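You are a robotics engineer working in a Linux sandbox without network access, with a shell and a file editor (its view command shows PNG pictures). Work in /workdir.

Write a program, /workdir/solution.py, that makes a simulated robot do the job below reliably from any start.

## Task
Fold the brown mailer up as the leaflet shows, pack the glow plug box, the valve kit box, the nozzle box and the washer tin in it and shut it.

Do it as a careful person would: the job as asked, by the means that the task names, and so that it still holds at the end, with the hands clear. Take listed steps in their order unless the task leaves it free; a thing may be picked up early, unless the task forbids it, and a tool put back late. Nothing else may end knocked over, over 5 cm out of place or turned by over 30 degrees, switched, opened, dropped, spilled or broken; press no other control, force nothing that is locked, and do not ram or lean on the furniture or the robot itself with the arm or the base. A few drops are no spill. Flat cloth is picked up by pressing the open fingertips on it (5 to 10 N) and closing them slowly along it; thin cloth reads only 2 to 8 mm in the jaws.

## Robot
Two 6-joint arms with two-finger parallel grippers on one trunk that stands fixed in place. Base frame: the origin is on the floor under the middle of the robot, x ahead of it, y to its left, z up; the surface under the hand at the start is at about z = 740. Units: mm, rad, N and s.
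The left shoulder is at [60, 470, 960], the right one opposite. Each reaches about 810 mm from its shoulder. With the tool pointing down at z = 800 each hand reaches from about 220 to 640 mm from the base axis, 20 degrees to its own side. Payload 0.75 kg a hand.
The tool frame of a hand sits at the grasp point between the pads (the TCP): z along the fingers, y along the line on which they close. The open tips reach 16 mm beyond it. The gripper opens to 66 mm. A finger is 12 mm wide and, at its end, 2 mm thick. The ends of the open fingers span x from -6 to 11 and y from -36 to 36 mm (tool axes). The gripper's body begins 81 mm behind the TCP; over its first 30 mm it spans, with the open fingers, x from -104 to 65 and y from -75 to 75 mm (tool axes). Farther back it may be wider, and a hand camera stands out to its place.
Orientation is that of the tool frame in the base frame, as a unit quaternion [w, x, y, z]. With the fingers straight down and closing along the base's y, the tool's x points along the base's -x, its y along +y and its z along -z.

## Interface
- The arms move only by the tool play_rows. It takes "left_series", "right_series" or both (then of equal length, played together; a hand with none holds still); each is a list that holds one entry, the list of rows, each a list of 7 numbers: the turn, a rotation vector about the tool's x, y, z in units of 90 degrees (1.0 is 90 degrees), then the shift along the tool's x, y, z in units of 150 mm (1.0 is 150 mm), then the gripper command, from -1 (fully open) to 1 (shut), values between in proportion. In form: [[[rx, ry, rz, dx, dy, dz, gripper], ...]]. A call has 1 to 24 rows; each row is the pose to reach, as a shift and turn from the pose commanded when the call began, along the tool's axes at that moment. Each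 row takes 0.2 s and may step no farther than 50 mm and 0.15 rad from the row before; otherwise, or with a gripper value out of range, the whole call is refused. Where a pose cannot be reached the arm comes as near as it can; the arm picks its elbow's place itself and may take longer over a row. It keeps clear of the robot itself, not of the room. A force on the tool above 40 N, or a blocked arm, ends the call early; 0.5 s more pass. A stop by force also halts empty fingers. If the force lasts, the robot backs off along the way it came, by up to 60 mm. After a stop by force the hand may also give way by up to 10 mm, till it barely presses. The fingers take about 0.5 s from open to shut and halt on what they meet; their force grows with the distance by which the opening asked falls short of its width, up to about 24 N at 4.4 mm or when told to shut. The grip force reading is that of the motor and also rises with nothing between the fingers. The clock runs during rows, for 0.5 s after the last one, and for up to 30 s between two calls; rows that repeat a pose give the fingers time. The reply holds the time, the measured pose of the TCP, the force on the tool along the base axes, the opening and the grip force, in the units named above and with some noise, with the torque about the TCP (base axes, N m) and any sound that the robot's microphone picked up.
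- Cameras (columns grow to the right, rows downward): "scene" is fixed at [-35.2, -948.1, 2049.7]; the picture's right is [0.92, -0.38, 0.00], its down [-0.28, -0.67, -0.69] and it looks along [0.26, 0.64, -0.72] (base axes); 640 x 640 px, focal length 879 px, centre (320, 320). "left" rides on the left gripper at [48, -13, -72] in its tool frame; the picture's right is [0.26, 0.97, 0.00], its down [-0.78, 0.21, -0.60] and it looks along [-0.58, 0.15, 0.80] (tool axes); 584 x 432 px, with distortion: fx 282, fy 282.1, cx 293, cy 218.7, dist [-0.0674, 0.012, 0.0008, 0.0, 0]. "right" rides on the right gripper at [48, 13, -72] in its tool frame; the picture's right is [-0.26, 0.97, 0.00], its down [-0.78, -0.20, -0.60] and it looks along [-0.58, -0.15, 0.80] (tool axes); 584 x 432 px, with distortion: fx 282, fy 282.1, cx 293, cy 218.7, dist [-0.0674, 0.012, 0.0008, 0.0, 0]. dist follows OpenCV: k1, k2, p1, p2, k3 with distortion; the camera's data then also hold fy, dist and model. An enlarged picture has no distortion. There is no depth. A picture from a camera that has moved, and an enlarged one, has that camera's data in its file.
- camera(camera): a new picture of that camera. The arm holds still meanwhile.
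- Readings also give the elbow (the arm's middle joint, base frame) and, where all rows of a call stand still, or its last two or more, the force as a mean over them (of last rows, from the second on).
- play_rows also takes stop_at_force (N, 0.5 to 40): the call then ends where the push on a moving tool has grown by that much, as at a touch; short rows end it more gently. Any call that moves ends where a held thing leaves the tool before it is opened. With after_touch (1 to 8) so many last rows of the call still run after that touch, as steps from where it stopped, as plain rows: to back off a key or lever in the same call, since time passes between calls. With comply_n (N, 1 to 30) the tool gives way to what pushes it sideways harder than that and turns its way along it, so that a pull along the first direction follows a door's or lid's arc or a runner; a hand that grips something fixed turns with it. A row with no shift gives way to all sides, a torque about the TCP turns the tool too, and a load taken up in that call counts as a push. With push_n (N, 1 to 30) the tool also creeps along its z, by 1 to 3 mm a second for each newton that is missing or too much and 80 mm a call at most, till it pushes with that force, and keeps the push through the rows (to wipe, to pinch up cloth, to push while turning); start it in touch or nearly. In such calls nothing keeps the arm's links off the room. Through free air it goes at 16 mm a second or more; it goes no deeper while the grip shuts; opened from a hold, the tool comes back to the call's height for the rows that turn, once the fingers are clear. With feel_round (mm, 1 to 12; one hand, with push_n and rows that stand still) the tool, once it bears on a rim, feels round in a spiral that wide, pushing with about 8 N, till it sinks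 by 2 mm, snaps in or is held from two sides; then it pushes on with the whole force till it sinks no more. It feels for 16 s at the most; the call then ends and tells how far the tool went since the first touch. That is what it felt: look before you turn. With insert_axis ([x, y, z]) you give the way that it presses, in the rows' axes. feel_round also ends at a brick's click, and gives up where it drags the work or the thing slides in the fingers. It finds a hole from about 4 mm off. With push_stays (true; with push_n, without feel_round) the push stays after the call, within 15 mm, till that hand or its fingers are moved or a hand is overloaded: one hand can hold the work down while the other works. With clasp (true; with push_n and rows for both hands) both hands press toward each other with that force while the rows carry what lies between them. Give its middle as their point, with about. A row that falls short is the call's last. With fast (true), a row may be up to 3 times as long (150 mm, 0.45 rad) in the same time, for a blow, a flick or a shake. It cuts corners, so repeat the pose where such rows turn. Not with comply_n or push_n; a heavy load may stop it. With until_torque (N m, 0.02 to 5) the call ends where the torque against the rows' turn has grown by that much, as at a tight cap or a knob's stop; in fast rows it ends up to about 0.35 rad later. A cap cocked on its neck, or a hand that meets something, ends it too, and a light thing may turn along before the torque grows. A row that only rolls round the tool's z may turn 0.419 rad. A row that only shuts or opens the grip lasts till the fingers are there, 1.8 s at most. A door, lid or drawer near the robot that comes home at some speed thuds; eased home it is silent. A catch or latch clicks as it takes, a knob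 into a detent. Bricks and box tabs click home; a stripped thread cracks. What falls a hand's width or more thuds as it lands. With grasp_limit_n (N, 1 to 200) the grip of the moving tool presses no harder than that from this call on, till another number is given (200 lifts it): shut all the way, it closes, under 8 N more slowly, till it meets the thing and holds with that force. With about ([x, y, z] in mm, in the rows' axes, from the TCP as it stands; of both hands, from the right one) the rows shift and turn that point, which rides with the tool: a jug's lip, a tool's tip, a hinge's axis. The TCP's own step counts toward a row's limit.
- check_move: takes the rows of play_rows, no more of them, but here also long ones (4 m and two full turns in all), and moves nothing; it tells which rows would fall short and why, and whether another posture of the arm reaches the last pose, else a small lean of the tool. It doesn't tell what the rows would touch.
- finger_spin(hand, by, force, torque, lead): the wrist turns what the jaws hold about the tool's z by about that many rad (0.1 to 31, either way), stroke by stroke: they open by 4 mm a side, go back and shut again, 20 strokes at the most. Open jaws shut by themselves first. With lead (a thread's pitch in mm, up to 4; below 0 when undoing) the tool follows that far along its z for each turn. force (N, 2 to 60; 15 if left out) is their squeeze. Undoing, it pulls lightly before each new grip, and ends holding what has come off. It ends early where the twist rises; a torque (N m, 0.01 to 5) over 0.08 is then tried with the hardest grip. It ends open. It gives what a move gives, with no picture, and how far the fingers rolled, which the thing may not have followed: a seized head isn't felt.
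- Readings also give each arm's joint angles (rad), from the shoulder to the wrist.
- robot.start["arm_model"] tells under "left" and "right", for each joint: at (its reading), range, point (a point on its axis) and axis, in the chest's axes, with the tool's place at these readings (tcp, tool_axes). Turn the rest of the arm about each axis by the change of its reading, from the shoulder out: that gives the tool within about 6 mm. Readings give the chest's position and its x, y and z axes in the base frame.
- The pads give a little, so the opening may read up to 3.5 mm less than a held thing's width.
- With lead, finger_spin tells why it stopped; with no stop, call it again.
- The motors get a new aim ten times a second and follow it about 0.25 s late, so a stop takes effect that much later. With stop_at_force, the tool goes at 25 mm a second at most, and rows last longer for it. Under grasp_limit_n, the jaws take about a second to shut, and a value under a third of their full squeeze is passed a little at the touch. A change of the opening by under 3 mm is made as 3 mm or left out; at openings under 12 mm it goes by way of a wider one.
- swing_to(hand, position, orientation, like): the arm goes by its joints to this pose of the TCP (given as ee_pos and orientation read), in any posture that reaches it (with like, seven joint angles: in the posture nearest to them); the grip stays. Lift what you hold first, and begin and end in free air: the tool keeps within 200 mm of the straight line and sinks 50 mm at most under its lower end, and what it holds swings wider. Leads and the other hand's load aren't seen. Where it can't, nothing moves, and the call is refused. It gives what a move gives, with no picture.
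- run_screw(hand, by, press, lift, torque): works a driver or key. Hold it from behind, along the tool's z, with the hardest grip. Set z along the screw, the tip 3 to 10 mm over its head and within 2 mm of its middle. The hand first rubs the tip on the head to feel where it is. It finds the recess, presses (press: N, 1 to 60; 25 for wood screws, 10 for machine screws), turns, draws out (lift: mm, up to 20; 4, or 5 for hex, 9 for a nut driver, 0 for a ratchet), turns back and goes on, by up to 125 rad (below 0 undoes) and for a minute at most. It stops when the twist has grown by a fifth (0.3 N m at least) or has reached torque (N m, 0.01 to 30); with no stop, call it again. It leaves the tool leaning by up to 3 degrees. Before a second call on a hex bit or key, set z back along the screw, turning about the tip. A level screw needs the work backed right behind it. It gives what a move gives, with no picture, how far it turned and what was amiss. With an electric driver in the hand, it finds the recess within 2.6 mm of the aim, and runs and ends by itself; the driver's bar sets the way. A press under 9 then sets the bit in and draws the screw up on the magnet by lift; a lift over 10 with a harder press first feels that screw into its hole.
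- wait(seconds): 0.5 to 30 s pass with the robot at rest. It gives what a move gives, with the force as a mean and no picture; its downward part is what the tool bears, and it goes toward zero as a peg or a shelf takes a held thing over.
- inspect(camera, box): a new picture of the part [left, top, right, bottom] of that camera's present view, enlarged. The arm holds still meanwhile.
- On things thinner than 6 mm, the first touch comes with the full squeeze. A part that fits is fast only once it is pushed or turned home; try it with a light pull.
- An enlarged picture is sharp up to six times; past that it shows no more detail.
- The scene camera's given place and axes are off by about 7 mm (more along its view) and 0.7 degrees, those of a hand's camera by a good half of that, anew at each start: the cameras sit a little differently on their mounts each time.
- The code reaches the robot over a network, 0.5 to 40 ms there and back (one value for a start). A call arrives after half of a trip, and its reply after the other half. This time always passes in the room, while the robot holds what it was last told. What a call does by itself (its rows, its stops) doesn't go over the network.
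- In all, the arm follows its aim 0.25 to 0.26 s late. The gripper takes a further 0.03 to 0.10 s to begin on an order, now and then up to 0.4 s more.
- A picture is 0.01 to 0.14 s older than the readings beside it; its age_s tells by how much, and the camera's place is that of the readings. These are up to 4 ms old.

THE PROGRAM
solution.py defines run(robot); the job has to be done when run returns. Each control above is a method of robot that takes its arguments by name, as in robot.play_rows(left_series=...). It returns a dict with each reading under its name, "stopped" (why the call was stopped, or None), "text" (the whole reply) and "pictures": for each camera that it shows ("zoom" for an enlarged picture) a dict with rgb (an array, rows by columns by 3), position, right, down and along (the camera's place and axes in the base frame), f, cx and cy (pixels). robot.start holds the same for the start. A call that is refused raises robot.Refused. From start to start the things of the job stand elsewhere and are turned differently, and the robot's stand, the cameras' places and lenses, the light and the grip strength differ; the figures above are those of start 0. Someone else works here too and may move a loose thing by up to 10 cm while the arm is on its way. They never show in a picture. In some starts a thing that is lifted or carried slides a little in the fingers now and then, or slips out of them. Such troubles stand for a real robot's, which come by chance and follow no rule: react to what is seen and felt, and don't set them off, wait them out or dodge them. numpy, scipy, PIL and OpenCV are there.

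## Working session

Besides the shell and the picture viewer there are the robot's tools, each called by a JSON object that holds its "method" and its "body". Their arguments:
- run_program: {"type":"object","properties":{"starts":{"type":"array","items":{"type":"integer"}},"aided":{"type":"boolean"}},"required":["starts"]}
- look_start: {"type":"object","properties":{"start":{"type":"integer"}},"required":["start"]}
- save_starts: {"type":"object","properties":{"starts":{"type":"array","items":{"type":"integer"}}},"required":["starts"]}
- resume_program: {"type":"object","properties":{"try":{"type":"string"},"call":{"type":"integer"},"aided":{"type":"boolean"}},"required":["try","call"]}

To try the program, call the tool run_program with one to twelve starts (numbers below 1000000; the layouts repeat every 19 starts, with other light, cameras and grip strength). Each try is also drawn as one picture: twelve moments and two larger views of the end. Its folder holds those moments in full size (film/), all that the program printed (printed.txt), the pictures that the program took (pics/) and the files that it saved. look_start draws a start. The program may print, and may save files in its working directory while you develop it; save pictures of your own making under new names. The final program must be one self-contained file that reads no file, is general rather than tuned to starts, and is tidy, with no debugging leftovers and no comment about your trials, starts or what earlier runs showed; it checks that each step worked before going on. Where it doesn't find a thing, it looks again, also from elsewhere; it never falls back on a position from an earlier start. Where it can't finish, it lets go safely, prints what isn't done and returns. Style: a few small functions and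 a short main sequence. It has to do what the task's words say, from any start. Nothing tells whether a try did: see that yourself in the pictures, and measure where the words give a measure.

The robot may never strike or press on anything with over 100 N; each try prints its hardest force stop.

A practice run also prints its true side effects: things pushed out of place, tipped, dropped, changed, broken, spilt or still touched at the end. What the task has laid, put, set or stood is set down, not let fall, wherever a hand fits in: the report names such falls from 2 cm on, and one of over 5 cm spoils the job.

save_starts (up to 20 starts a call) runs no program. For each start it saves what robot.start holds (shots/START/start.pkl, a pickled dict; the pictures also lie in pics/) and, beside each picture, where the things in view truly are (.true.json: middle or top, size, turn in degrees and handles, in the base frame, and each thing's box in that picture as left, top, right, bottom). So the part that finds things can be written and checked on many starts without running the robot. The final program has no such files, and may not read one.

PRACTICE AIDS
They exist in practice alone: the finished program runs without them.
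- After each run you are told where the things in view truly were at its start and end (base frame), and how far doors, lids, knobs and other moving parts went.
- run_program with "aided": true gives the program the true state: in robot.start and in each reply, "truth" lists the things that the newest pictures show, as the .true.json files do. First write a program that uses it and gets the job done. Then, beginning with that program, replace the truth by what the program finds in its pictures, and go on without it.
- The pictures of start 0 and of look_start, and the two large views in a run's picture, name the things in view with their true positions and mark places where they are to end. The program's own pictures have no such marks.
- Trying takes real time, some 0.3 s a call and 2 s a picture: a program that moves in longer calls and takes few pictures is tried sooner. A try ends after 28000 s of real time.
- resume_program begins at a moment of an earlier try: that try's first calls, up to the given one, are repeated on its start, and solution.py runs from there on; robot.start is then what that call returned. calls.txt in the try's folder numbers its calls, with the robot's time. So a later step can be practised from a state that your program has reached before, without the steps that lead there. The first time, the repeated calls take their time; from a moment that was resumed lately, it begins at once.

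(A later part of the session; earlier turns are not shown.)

```bash
cd /workdir/dev; wc -l *.py; cat base.py job.py plan.py
```

```text
    24 a2.py
    27 a3.py
    24 a4.py
    29 a5.py
    27 a6.py
   191 base.py
   125 dbg.py
    36 e1.py
    20 e10.py
    21 e11.py
    39 e12.py
    18 e13.py
    29 e2.py
    20 e3.py
    20 e4.py
    17 e5.py
    24 e6.py
    27 e7.py
    25 e8.py
    31 e9.py
    56 fake.py
   287 fold.py
    56 items.py
   195 job.py
    26 kin0.py
    88 lib0.py
    72 lid.py
     9 m1.py
    11 m10.py
    10 m11.py
     3 m12.py
     4 m13.py
     4 m14.py
    19 m15.py
     8 m16.py
     6 m17.py
    20 m2.py
     6 m20.py
     2 m21.py
     6 m22.py
     9 m3.py
    12 m4.py
    14 m5.py
     4 m6.py
     8 m7.py
    11 m8.py
    12 m9.py
    42 main.py
    15 maps.py
    18 maps2.py
    17 mont.py
    22 off.py
   225 old_fold.py
     8 ov.py
   146 pack.py
   104 place.py
   134 plan.py
     7 pm.py
    28 reh.py
    18 s1.py
     8 s2.py
    16 s3.py
     6 s4.py
     5 s5.py
    25 s6.py
     5 s7.py
     3 s8.py
    12 s9.py
   276 see.py
    91 sides.py
     2 sub.py
     4 t1.py
    18 t10.py
    19 t2.py
    18 t3.py
    30 t4.py
     6 t5.py
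    30 t6.py
    12 t7.py
     3 t8.py
     9 t9.py
    22 v1.py
    15 v2.py
    12 v3.py
     7 v4.py
    10 v5.py
    67 vis0.py
  3247 total
import re
from contextlib import suppress
from copy import copy
from itertools import product

import cv2
import numpy as np
from scipy import ndimage
from scipy.optimize import least_squares
from scipy.spatial.distance import cdist
from scipy.spatial.transform import Rotation, Slerp

TABLE, BOARD = 740.0, 752.0
TIP = np.array([3.0, 0.0, 15.5])
UP = np.array([0.0, 0.0, 1.0])
REST = np.array([300.0, 440.0, 1020.0])
FINGER = np.array([[x, y, z] for z, xs, ys in ((0, (-6, 6), (0, 2.5)), (-70, (-28, 28), (0, 26))) for x in xs for y in ys], float)
DOWN = np.diag([-1.0, 1.0, -1.0])
GIVE = np.array([10.0, 3.35, 3.0, 15.0, 12.0, 70.0]) * 1e-3


class Failed(Exception):
    """A step that could not be done."""


def vec(*a):
    return np.array(a, float)


def turn(v):
    return Rotation.from_rotvec(v).as_matrix()


def rotvec(R):
    return Rotation.from_matrix(R).as_rotvec()


def Rz(deg):
    c, s = np.cos(np.radians(deg)), np.sin(np.radians(deg))
    return np.array([[c, -s, 0], [s, c, 0], [0, 0, 1]])


def Rx(deg):
    return Rz(deg)[[2, 0, 1]][:, [2, 0, 1]]


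def Ry(deg):
    return Rz(deg)[[1, 2, 0]][:, [1, 2, 0]]


def cross(a, b):
    return a[..., [1, 2, 0]] * b[..., [2, 0, 1]] - a[..., [2, 0, 1]] * b[..., [1, 2, 0]]


class Arm:
    """One arm. Poses are those of the point between the fingertips, corrected by the joints' zero errors."""

    def __init__(self, name, start):
        model, six = start["arm_model"][name], [0, 1, 3, 4, 5, 6]
        chest = vec(*start["chest position"])
        self.name, self.side = name, 1 if name == "left" else -1
        self.q0, self.limits = np.array(model["at"])[six], np.array(model["range"])[six]
        self.points, axes = np.array(model["point"])[six] + chest, np.array(model["axis"], float)[six]
        self.axes = axes / np.linalg.norm(axes, axis=1)[:, None]
        self.R0 = Rotation.from_matrix(np.array(model["tool_axes"]).T).as_matrix()
        self.p0 = np.array(model["tcp"]) + chest + self.R0 @ TIP
        self.zero, self.offset, self.taken_from = np.zeros(6), np.zeros(3), None
        tip, _, _, (_, shoulder, elbow, _, wrist, _) = self.chain(np.zeros(6))
        upper = elbow - shoulder
        self.wrist, self.links = tip - wrist, (np.linalg.norm(upper), np.linalg.norm(wrist - elbow), np.arctan2(upper[0], upper[2]))
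        self.read(start)
        self.resync()
        view = View(start["pictures"][name])
        self.mount = self.lens = (self.R0.T @ (view.p - self.p0), self.R0.T @ view.R)

    def read(self, reply):
        R = Rotation.from_quat(np.roll(reply[self.name + "_orientation"], -1)).as_matrix()
        self.reply, self.tcp, self.opening = reply, (vec(*reply[self.name + "_ee_pos"]), R), reply[self.name + "_opening"]
        self.raw = self.solve(self.tcp[0] + R @ TIP + self.offset, R, np.delete(reply[self.name + "_joint angles"], 2))[0]

    def resync(self):
        self.aim, self.load, self.gap, self.lean = self.q, np.zeros(3), self.opening, np.zeros(6)
        self.cmd = self.order(self.aim, self.load)

    @property
    def q(self):
        return self.raw + self.zero

    @property
    def pose(self):
        return self.chain(self.q)[:2]

    def chain(self, q):
        """Tip position, tool axes, joint axes and joint points."""
        R, t, axes, points = np.eye(3), np.zeros(3), [], []
        for E, axis, point in zip(turn(self.axes * (q - self.q0)[:, None]), self.axes, self.points):
            axes.append(R @ axis)
            points.append(R @ point + t)
            t, R = t + R @ (point - E @ point), R @ E
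        return R @ self.p0 + t + self.offset, R @ self.R0, np.array(axes), np.array(points) + self.offset

    def eye(self, q):
        """Place and axes of the hand's camera."""
        p, R = self.chain(q)[:2]
        return p + R @ self.lens[0], R @ self.lens[1]

    def solve(self, p, R, q=None):
        """Joint angles for a pose or for many, with the wrist bent as in q, and the least room (rad) that they leave."""
        (x, y, z), (upper, fore, crook) = (p - R @ self.wrist - self.points[1] - self.offset).T, self.links
        bend, s = (x * x + y * y + z * z - upper ** 2 - fore ** 2) / (2 * upper * fore), 1 if q is None or q[4] >= 0 else -1
        bearing, elbow = np.arctan2(y, x), np.arccos(np.clip(bend, -1, 1))
        rise = np.arctan2(np.hypot(x, y), z) - np.arctan2(fore * np.sin(elbow), upper + fore * np.cos(elbow))
        M = (turn(np.multiply.outer(-rise - elbow, (0, 1, 0))) @ turn(np.multiply.outer(-bearing, UP)) @ R).T
        q = vec(-self.side * bearing, rise - crook, elbow + crook, -self.side * np.arctan2(s * M[2, 1], s * M[2, 0]),
                s * np.arccos(np.clip(M[2, 2], -1, 1)), -self.side * np.arctan2(s * M[1, 2], -s * M[0, 2])).T
        low, high = self.limits.T + self.zero
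        return q, np.minimum(np.minimum(q - low, high - q).min(-1), elbow - 0.2 + np.minimum(0, 1 - bend))

    def order(self, q, load):
        """The TCP pose to command so that the sagging, sticking joints end at q and press with load."""
        p, R, axes, points = self.chain(q)
        weight = lambda at, kg: -9.81e-3 * kg * cross(axes, at - points)[:, 2]
        torque = (weight((points[1] + points[2]) / 2, 0.8) * vec(0, 1, 0, 0, 0, 0)
                  + weight((points[2] + points[4]) / 2, 0.75) * vec(0, 1, 1, 0, 0, 0)
                  + weight(p - R @ vec(13, 0, 130), 0.9) - cross(axes, p - points) @ load / 1000)
        sag = GIVE * torque + vec(0, -0.0037, 0, 0, -0.001, 0)
        friction = vec(4.6, 3 + 1.25 * abs(torque[1]), 7.6, 2, 2, 5) * 1e-3
        p, R = self.chain(q - self.zero - sag + friction * self.lean)[:2]
        return p - R @ TIP - self.offset, R


class Rig:
    """Both arms and the calls that move them."""

    def __init__(self, robot):
        self.robot, self.heard = robot, ""
        self.left, self.right = self.arms = [Arm(name, robot.start) for name in ("left", "right")]

    def take(self, reply):
        for arm in self.arms:
            arm.read(reply)
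        self.heard += reply["text"]
        return reply

    def trace(self, arm, ways, step, q=None):
        """Joint angles, opening and load for each row along waypoints (position, axes, opening, load)."""
        q = arm.aim if q is None else q
        (p, R), gap, load, rows = arm.chain(q)[:2], arm.gap, arm.load, []
        for way in ways:
            p1, R1, gap1, load1 = [b if a is None else a for a, b in zip((*way, *[None] * 4), (p, R, gap, load))]
            d = rotvec(R.T @ R1)
            n = int(max(1, np.ceil(np.linalg.norm(p1 - p) / step), np.ceil(np.linalg.norm(d) / min(0.11, step / 90)),
                        np.ceil(np.linalg.norm(load1 - load) / 8)))
            for f in np.arange(1, n + 1) / n:
                before, (q, room) = q, arm.solve(p + (p1 - p) * f, R @ turn(d * f), q)
                if room < 0.03 or np.abs(q - before).max() > 0.8:
                    raise Failed(f"the {arm.name} hand cannot reach {np.round(p1)}")
                rows.append((q, gap + (gap1 - gap) * f, load + (load1 - load) * f))
            p, R, gap, load = p1, R1, gap1, load1
        return rows

    def play(self, arm, rows, **options):
        """Runs rows of joint angles, opening and load."""
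        while rows:
            (p0, R0), out = arm.cmd, []
            for q, arm.gap, arm.load in rows[:24]:
                arm.lean, arm.aim = np.clip(arm.lean + (q - arm.aim) / 0.002, -1, 1), q
                p, R = arm.cmd = arm.order(q, arm.load)
                out.append(np.r_[rotvec(R0.T @ R) / (np.pi / 2), R0.T @ (p - p0) / 150, np.clip(1 - arm.gap / 33, -1, 1)].tolist())
            reply = self.take(self.robot.play_rows(**{arm.name + "_series": [out]}, **options))
            let_slip = re.search(r"row (\d+).*left the tool", reply["stopped"] or "")
            if let_slip:
                self.swing(arm, rows[int(let_slip[1]) - 1][0])
            elif reply["stopped"] or "out of reach" in reply["text"]:
                arm.resync()
                raise Failed(f"the {arm.name} hand was stopped ({reply['stopped'] or 'out of reach'})")
            rows = rows[int(let_slip[1]) - 1 if let_slip else 24:]

    def move(self, arm, *ways, step=30, rest=0, **options):
        rows = self.trace(arm, ways, step)
        self.play(arm, rows + rows[-1:] * rest, **options)

    def wait(self, seconds):
        self.take(self.robot.wait(seconds=seconds))

    def swing(self, arm, q):
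        """Goes straight to joint angles. Unlike rows, this sets the commanded pose outright."""
        arm.lean, arm.aim, arm.load = np.sign(q - arm.q), q, np.zeros(3)
        p, R = arm.cmd = arm.order(q, arm.load)
        self.take(self.robot.swing_to(hand=arm.name, position=p.tolist(), like=np.insert(q, 2, 0).tolist(),
                                      orientation=np.roll(Rotation.from_matrix(R).as_quat(), 1).tolist()))


def hand(lean=0.0, toward=0.0, spin=0.0):
    """Tool axes: the body leans toward a bearing and, unleaned, the camera's side faces the bearing spin."""
    return turn(Rz(toward) @ vec(0, np.radians(lean), 0)) @ Rz(spin + 180) @ DOWN


class Job(Rig):
    """The robot with what it knows of the mailer, the table and the things still to be packed."""

    real = True

    def __init__(self, robot):
        super().__init__(robot)
        self.mailer, self.bench, self.arm, self.locked, self.costs = None, None, self.left, [], []
        self.things, self.vacated, self.held = [Thing(*row) for row in THINGS], [], None

    def picture(self, arm):
        view = View(self.robot.camera(camera=arm.name)["pictures"][arm.name])
        R = view.R @ arm.mount[1].T
        arm.raw = arm.solve(view.p - R @ arm.mount[0] + arm.offset, R, arm.raw)[0]
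        view.p, view.R = arm.eye(arm.q)
        view.hide_fingers(*arm.pose, arm.opening)
        return view

    def station(self, arm, target, R, distance):
        """The tip's place from which the camera has the target a little above the middle of its picture."""
        return target - R @ (arm.mount[0] + distance * arm.mount[1] @ vec(0, -0.17, 0.985))


class Rehearsal(Job):
    """A copy of the job in which the arms move in thought alone."""

    real = False

    def __init__(self, job, mailer):
        vars(self).update(vars(job), arms=[copy(arm) for arm in job.arms], mailer=mailer.bent({}), locked=list(job.locked), costs=[0],
                          things=[copy(thing) for thing in job.things], vacated=list(job.vacated))
        self.arm, self.left, self.right = self.arms[0], *self.arms

    def play(self, arm, rows, **options):
        arm.aim, arm.gap, arm.load = rows[-1]
        arm.raw, arm.opening, self.heard = arm.aim - arm.zero, max(arm.gap, 2), "click"

    def swing(self, arm, q):
        self.play(arm, [(q, 66, np.zeros(3))])

    def wait(self, seconds):
        pass


def park(job, arm):
    q = arm.solve(REST * (1, arm.side, 1), hand(0, 0, 180))[0]
    if np.abs(q - arm.aim).max() > 0.02:
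        if job.bench:
            go(job, arm, q)
        job.swing(arm, q)


def make_room(job, arm):
    park(job, job.right if arm is job.left else job.left)


def find_mailer(job):
    for arm in job.arms:
        park(job, arm)
    for _ in range(3):
        view = View(job.robot.camera(camera="scene")["pictures"]["scene"])
        rough = search(view, Mailer(None, None), (420, 100), 400, np.arange(-180, 180, 4.0))
        mailer, quality = fit(view, rough, {}, (8, 5, 3, 2), (30, 30, 0.1, 0.012, 0.012, 0.1))
        if quality > 0.2:
            job.mailer = Mailer(mailer.p, Rz(mailer.bearing))
            return
    raise Failed("the flat mailer was not found")


def solve_zeros(arm, sights, first):
    """Fits the joints' zero errors and the mailer's place to the sights."""
    def model(x):
        return Mailer(first.p + vec(*x[6:8], 0) * 50, Rz(x[8] * 10) @ first.R, first.angles)

    def misses(x):
        mailer, out = model(x), [x]
        for raw, p, R in sights:
            p1, R1 = arm.eye(raw + x[:6] * 0.05)
            out += [(p1 + R1 @ p - mailer.at(50, 0)) / 0.8, rotvec(R1 @ R @ mailer.R.T) / 0.004]
        return np.concatenate(out)

    x = least_squares(misses, np.zeros(9), loss="soft_l1", f_scale=2).x
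    arm.zero = x[:6] * 0.05
    return model(x), np.abs(misses(x)[9:]).max()


def outlooks(job, arm, count):
    """Joint angles from which the hand's camera sees the blank, as unlike each other as they can be."""
    found, target = [], job.mailer.at(50, 0)
    for lean, toward, spin, distance in product((0, 20, 38), range(0, 360, 45), range(0, 360, 20), (290, 380)):
        R = hand(lean, toward, spin)
        p = job.station(arm, target, R, distance)
        (q, room), body = arm.solve(p, R), p + BODY @ R.T
        if room > 0.15 and q[4] > 0.3 and p[2] > TABLE + 125 and 230 < body[:, 0].min() and body[:, 0].max() < target[0] + 170:
            found.append((q, distance))
    chosen = []
    while found and len(chosen) < count:
        chosen.append(max(found, key=lambda f: min([np.linalg.norm(f[0] - q) for q in chosen or [arm.q]]) / f[1])[0])
    return sorted(chosen, key=lambda q: q[5])


def calibrate(job, arm):
    """Learns the arm's errors from pictures of the flat blank taken in several postures."""
    sights, views = [], []
    for q in outlooks(job, arm, 7):
        job.swing(arm, q)
        view = job.picture(arm)
        views.append((view, arm.raw))
        rough = search(view, job.mailer, job.mailer.p, 140, job.mailer.bearing + np.arange(-12, 13, 1.5))
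        for reaches in ((24, 16, 10, 6, 4, 3, 2), (40, 30, 24, 16, 10, 6, 4, 3, 2)):
            seen, quality = fit(view, rough, {}, reaches, (20, 20, 15, 0.06, 0.06, 0.06))
            overlay(view, seen, '%03d' % job.robot.n)
            if quality > QMIN[0]:
                sights.append((arm.raw, view.R.T @ (seen.at(50, 0) - view.p), view.R.T @ seen.R))
                if len(sights) > 2:
                    fit_lens(arm, [v.picture for v, _ in views])
                job.mailer, worst = solve_zeros(arm, sights, job.mailer)
                log('cal', round(quality, 2), job.mailer.p, round(job.mailer.bearing, 1), round(worst, 1), arm.zero*1000)
                break
        else: log('miss', round(quality, 2))
    arm.aim = arm.q
    park(job, arm); log('lens', arm.lens[0] - arm.mount[0])
    if arm.lens is arm.mount or len(sights) < 3 or worst > 12:
        raise Failed(f"the {arm.name} hand's camera could not make out the flat mailer")
    for view, raw in views:
        view.p, view.R = arm.eye(raw + arm.zero)
    return [view for view, _ in views]


class Bench:
    """A map of the table round the flat blank: its near edge, how far each spot is from other things, and how high these may be."""

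    def __init__(self, views, mailer):
        self.corner, seen, green, wood = mailer.p[:2] - 500, 1e-3, 0, 0
        for view in views:
            uv, middle = view.chart(mailer.p, 500, 4), view.chart(mailer.p, 50, 4)
            card = np.median(sample(view.rgb, middle)[sample(view.free, middle) > 0.99], 0)
            (r, g, b), free = np.log(sample(view.rgb, uv) / card + 1e-3).transpose(2, 0, 1), sample(view.free, uv) > 0.99
            seen = seen + free
            green = green + (free & (np.abs(g - r - 0.45) < 0.2) & (np.abs(b - g) < 0.15) & (g > -1.2))
            wood = wood + (free & (np.abs(g - r) < 0.12) & (np.abs(b - g) < 0.13) & (np.abs(g + 0.3) < 0.45))
        blank, green = np.zeros(seen.shape, "u1"), ndimage.binary_opening(green / seen > 0.5)
        for _, _, _, outline in PANELS.values():
            cv2.fillConvexPoly(blank, np.round([(mailer.at(*p)[:2] - self.corner)[::-1] / 4 for p in outline]).astype("i4"), 1)
        near = ndimage.distance_transform_edt(1 - blank)
        bare = largest(ndimage.binary_fill_holes(ndimage.binary_closing(green | (blank > 0), iterations=3)))
        spots = np.argwhere(bare & green) * 4 + self.corner
        self.inward = min((Rz(a)[:2, 0] for a in np.arange(-40, 40, 0.5)), key=lambda n: np.ptp(np.percentile(spots @ n, [0.3, 4])))
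        self.edge = np.percentile(spots @ self.inward, 0.3)
        depth = self.support(np.indices(bare.shape).transpose(1, 2, 0) * 4 + self.corner)
        things = ~bare & (depth > 8)
        self.clear = 4 * (ndimage.distance_transform_edt(~things) - ndimage.distance_transform_edt(things))
        self.board = largest(ndimage.binary_opening(things & (wood / seen > 0.5) & (near < 40) & (depth < 300), iterations=2))
        self.height = np.where(ndimage.distance_transform_edt(~self.board) < 25, np.clip(-1.5 * self.clear, 12, 34), np.clip(25 - 1.3 * self.clear, 42, 110))

    def support(self, P):
        """How far in from the table's near edge points lie."""
        return P[..., :2] @ self.inward - self.edge

    def read(self, grid, P):
        i = np.round((P[..., :2] - self.corner) / 4).astype(int).clip(0, len(grid) - 1)
        return grid[i[..., 0], i[..., 1]]

    def level(self, p):
        """Notes that nothing higher than the board lies round a place."""
        near = np.linalg.norm(np.indices(self.height.shape).transpose(1, 2, 0) * 4 + self.corner - p[:2], axis=2) < 110
        self.height[near] = 12

    def aside(self, P):
        """How far points lie from the things on the table and the robot's stand."""
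        z = P[..., 2] - TABLE
        return np.minimum(np.maximum(P[..., 0] - 190, np.minimum(z - 92, P[..., 0] - 90)), np.maximum(self.read(self.clear, P), z - self.read(self.height, P)))

    def headroom(self, P):
        return np.minimum(P[..., 2] - TABLE, self.aside(P))


def get_ready(job):
    """Finds the blank, learns both arms' errors and maps the table."""
    find_mailer(job)
    views, place = calibrate(job, job.right), job.mailer.p
    more = calibrate(job, job.left)
    if np.linalg.norm(job.mailer.p - place) > 55:
        raise Failed("the two hands do not see the mailer in the same place")
    job.right.offset = job.mailer.p - place; log('offset', job.right.offset)
    for view in views:
        view.p = view.p + job.right.offset
    job.bench = Bench(views + more, job.mailer)


def dots(outline, step=8):
    """Points spread over a panel and along its outline."""
    grid = product(*[np.arange(a + step / 2, b, step) for a, b in zip(outline.min(0), outline.max(0))])
    rim = [p for a, b in zip(outline, np.roll(outline, -1, 0)) for p in np.linspace(a, b, int(np.linalg.norm(b - a) / step) + 1, endpoint=False)]
    return np.array([(*p, 1.5) for p in rim + [p for p in grid if cv2.pointPolygonTest(outline.astype("f4"), p, True) > 3]])


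DOTS = [dots(panel[3]) for panel in PANELS.values()]
BLOCKS = np.array([[(-22, 17), (-75, 75), (-115, -88)], [(17, 61), (-25, 25), (-108, -87)],
                   [(-40, 25), (-30, 30), (-265, -113)], [(-115, -40), (-24, 24), (-153, -112)]], "f4")
BODY = np.array([p for block in BLOCKS for p in product(*[np.linspace(a, b, int((b - a) / 60) + 2) for a, b in block])])
HANDS = np.array([hand(lean, toward, spin) for lean in (0, 14, 28, 40, 50, 62, 75) for toward in range(0, 360 if lean else 1, 20 if lean > 20 else 45)
                  for spin in range(0, 360, 15)])
UPRIGHT = [(lean / 60, lean, toward) for lean in (0, 12, 24) for toward in range(0, 360, 30)]


def jaws(gap):
    """The corners of the fingers."""
    return np.array([(x, s * (y + gap / 2), z) for z, xs, ys in ((0, (-5, 5), (0, 2.4)), (-62, (-28, 20), (5, 27))) for x in xs for y in ys for s in (1, -1)])


def placed(points, p, R):
    return np.asarray(p)[..., None, :] + points @ np.swapaxes(R, -1, -2)


def cloud(mailer, names):
    """Points on those parts of the named panels that stand above the table."""
    P = np.vstack([D @ R.T + t for name, D, R, t in zip(NAMES, DOTS, *mailer.frames()) if name in names] + [UP * 9999])
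    return P[P[:, 2] > TABLE + 8]


def seen_from(p, R, P):
    """The x, y and z of points in the tool's axes, for one pose or for many."""
    return [R[..., k].astype("f4") @ P.T.astype("f4") - (R[..., k] * p).sum(-1, keepdims=True).astype("f4") for k in range(3)]


def off_body(p, R, P):
    """How near the points come to the hand's body."""
    x, y, z = seen_from(p, R, P)
    return np.min([np.maximum(np.maximum(abs(x - m[0]) - h[0], abs(y - m[1]) - h[1]), abs(z - m[2]) - h[2]).min(-1)
                   for m, h in zip(BLOCKS.mean(2), np.ptp(BLOCKS, axis=2) / 2)], 0)


def off_fingers(p, R, gap, P):
    """How near the points come to the fingers."""
    far = np.linalg.norm(P - np.reshape(p, (-1, 3)).mean(0), axis=1) - np.ptp(np.reshape(p, (-1, 3)), axis=0).max()
    x, y, z = seen_from(p, R, P[far <= max(110, far.min())])
    f = (z / -62).clip(0, 1)
    return np.maximum(np.maximum(abs(x + 4 * f) - 5 - 19 * f, abs(abs(y) - gap / 2 - 1.2 - 14.8 * f) - 1.2 - 9.8 * f), abs(z + 44) - 44).min(-1)


def crowding(job, arm, p, R, gap, mailer, touched=(), berth=5, shared=True):
    """A cost for each pose that grows as the hand nears the room's things, the other hand and panels it is not to touch."""
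    other, wide = job.right if arm is job.left else job.left, min(3.2 * berth, max(15, berth))
    rival = placed(np.vstack([BODY, jaws(other.opening)]), *other.pose) + 9999 * (not shared)
    clear = [(job.bench.headroom(placed(BODY, p, R)).min(-1) - 4) / 18,
             job.bench.headroom(placed(jaws(gap), p, R)).min(-1) / berth + 1.2 * (berth < 6),
             np.minimum(off_body(p, R, rival), off_fingers(p, R, gap, rival)) / 25 - 0.5,
             off_body(p, R, cloud(mailer, NAMES)[::2]) / wide - 0.15,
             off_fingers(p, R, gap, cloud(mailer, set(NAMES) - set(touched))) / berth - 0.3]
    CLEAR[:] = clear
    return 4 * (1 - np.min(clear, 0).clip(-1, 1)) ** 2


def strain(q, room):
    """A cost that grows as the arm nears the limits of its joints or a straight wrist."""
    bend = q[..., 4]
    return np.max([0.2 * (bend < 0), 1 - room / 0.5, 1 - abs(bend) / 0.7, 99 * ((room < 0.08) | (abs(bend) < 0.2))], 0)


def choose(job, arm, build, options, touched=()):
    """The option that suits the arm best, with the joint angles it begins at. Each option begins with its own cost."""
    best = (6, None, None)
    for (own, *option), bend in product(sorted(options), (1, -1)):
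        if own >= best[0]:
            break
        ways, mailers = build(*option)
        solved = [arm.solve(p, R, np.full(6, bend)) for p, R, *_ in ways]
        cost = own + max(strain(*s) for s in solved) + 9 * (np.abs(np.diff([q for q, _ in solved], axis=0)) > 1.3).any()
        if cost < best[0] and (cost := cost + max(crowding(job, arm, *w[:3], m, touched) for w, m in zip(ways, mailers))) < best[0]:
            best = (cost, option, solved[0][0])
    log('choose', round(best[0], 2), best[1])
    if best[0] > 4: explain(job, arm, build, ([best[1]] if best[1] else []) + [o[1:] for o in sorted(options)[:2]], touched)
    if best[1] is None:
        raise Failed(f"the {arm.name} hand has no way to get there")
    job.costs.append(best[0])
    return best[1:]


def thread(job, arm, stages, touched=()):
    """Picks one of HANDS for each stage (positions, own costs, opening, mailer), so that the arm passes easily through them all."""
    total, before, picks = np.zeros(1), None, []
    for p, own, gap, mailer in stages:
        q, room = map(np.concatenate, zip(*[arm.solve(p, HANDS, np.full(6, bend)) for bend in (1, -1)]))
        cost = np.tile(own, 2) + strain(q, room)
        index = np.flatnonzero(cost < cost.min() + 6)
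        q, cost, index = q[index], cost[index], index % len(HANDS)
        once, again = np.unique(index, return_inverse=True)
        cost += crowding(job, arm, p[once], HANDS[once], gap, mailer, touched)[again]
        step = np.zeros((len(q), 1)) if before is None else cdist(q, before, "sqeuclidean") + 9 * (np.outer(q[:, 4], before[:, 4]) < 0)
        step = total + 1.5 * step + 4 * step ** 2
        picks.append((index, step.argmin(1), q, cost))
        total, before = cost + step.min(1), q
    k, chosen = total.argmin(), []
    for index, back, q, cost in picks[::-1]:
        chosen.insert(0, (HANDS[index[k]], q[k], cost[k]))
        k = back[k]
    log('thread', round(total.min(), 2), [(round(float(c[2]), 1), *leaning(job, c[0])) for c in chosen])
    return total.min() / len(stages), [c[0] for c in chosen], chosen[0][1]


def go(job, arm, q, laden=False):
    """Takes the hand to joint angles above the work, by the lowest clear way."""
    def leg(a, b, step):
        n = int(max(np.abs(b - a)[:5] @ vec(500, 500, 400, 200, 240), np.abs(b - a).sum() * 200) / step) + 1
        return [a + (b - a) * k / n for k in range(1, n + 1)]

    def path(lift, step):
        a, b = np.clip([arm.aim - lift, q - lift], *(arm.limits + (0.08, -0.08)).T + arm.zero)
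        return leg(arm.aim, a, step / 2) + leg(a, b, step) + leg(b, q, step / 2)

    def crowded(lift):
        p, R = map(np.array, zip(*[arm.chain(a)[:2] for a in path(lift, 40)]))
        return crowding(job, arm, p, R, 66, job.mailer, (), 25 + 10 * laden).sum() + lift[1] * (1 + 9 * laden)

    if not job.real:
        return job.swing(arm, q)
    mark(job, str(job.robot.n), True)
    lift = min((vec(0, a, -a * b, 0, 0, 0) for a, b in ((0, 0), (0.12, 0), (0.25, 0), (0.4, 0), (0.3, 0.5), (0.55, 0.5))), key=crowded)
    log('go', lift[1:3], round(crowded(lift), 1), len(path(lift, 70)))
    rows = [(a, arm.gap if k < 2 or laden else 66, np.zeros(3)) for k, a in enumerate(path(lift, 70 - 30 * laden) + [q] * 2)]
    job.play(arm, rows, fast=True)
```

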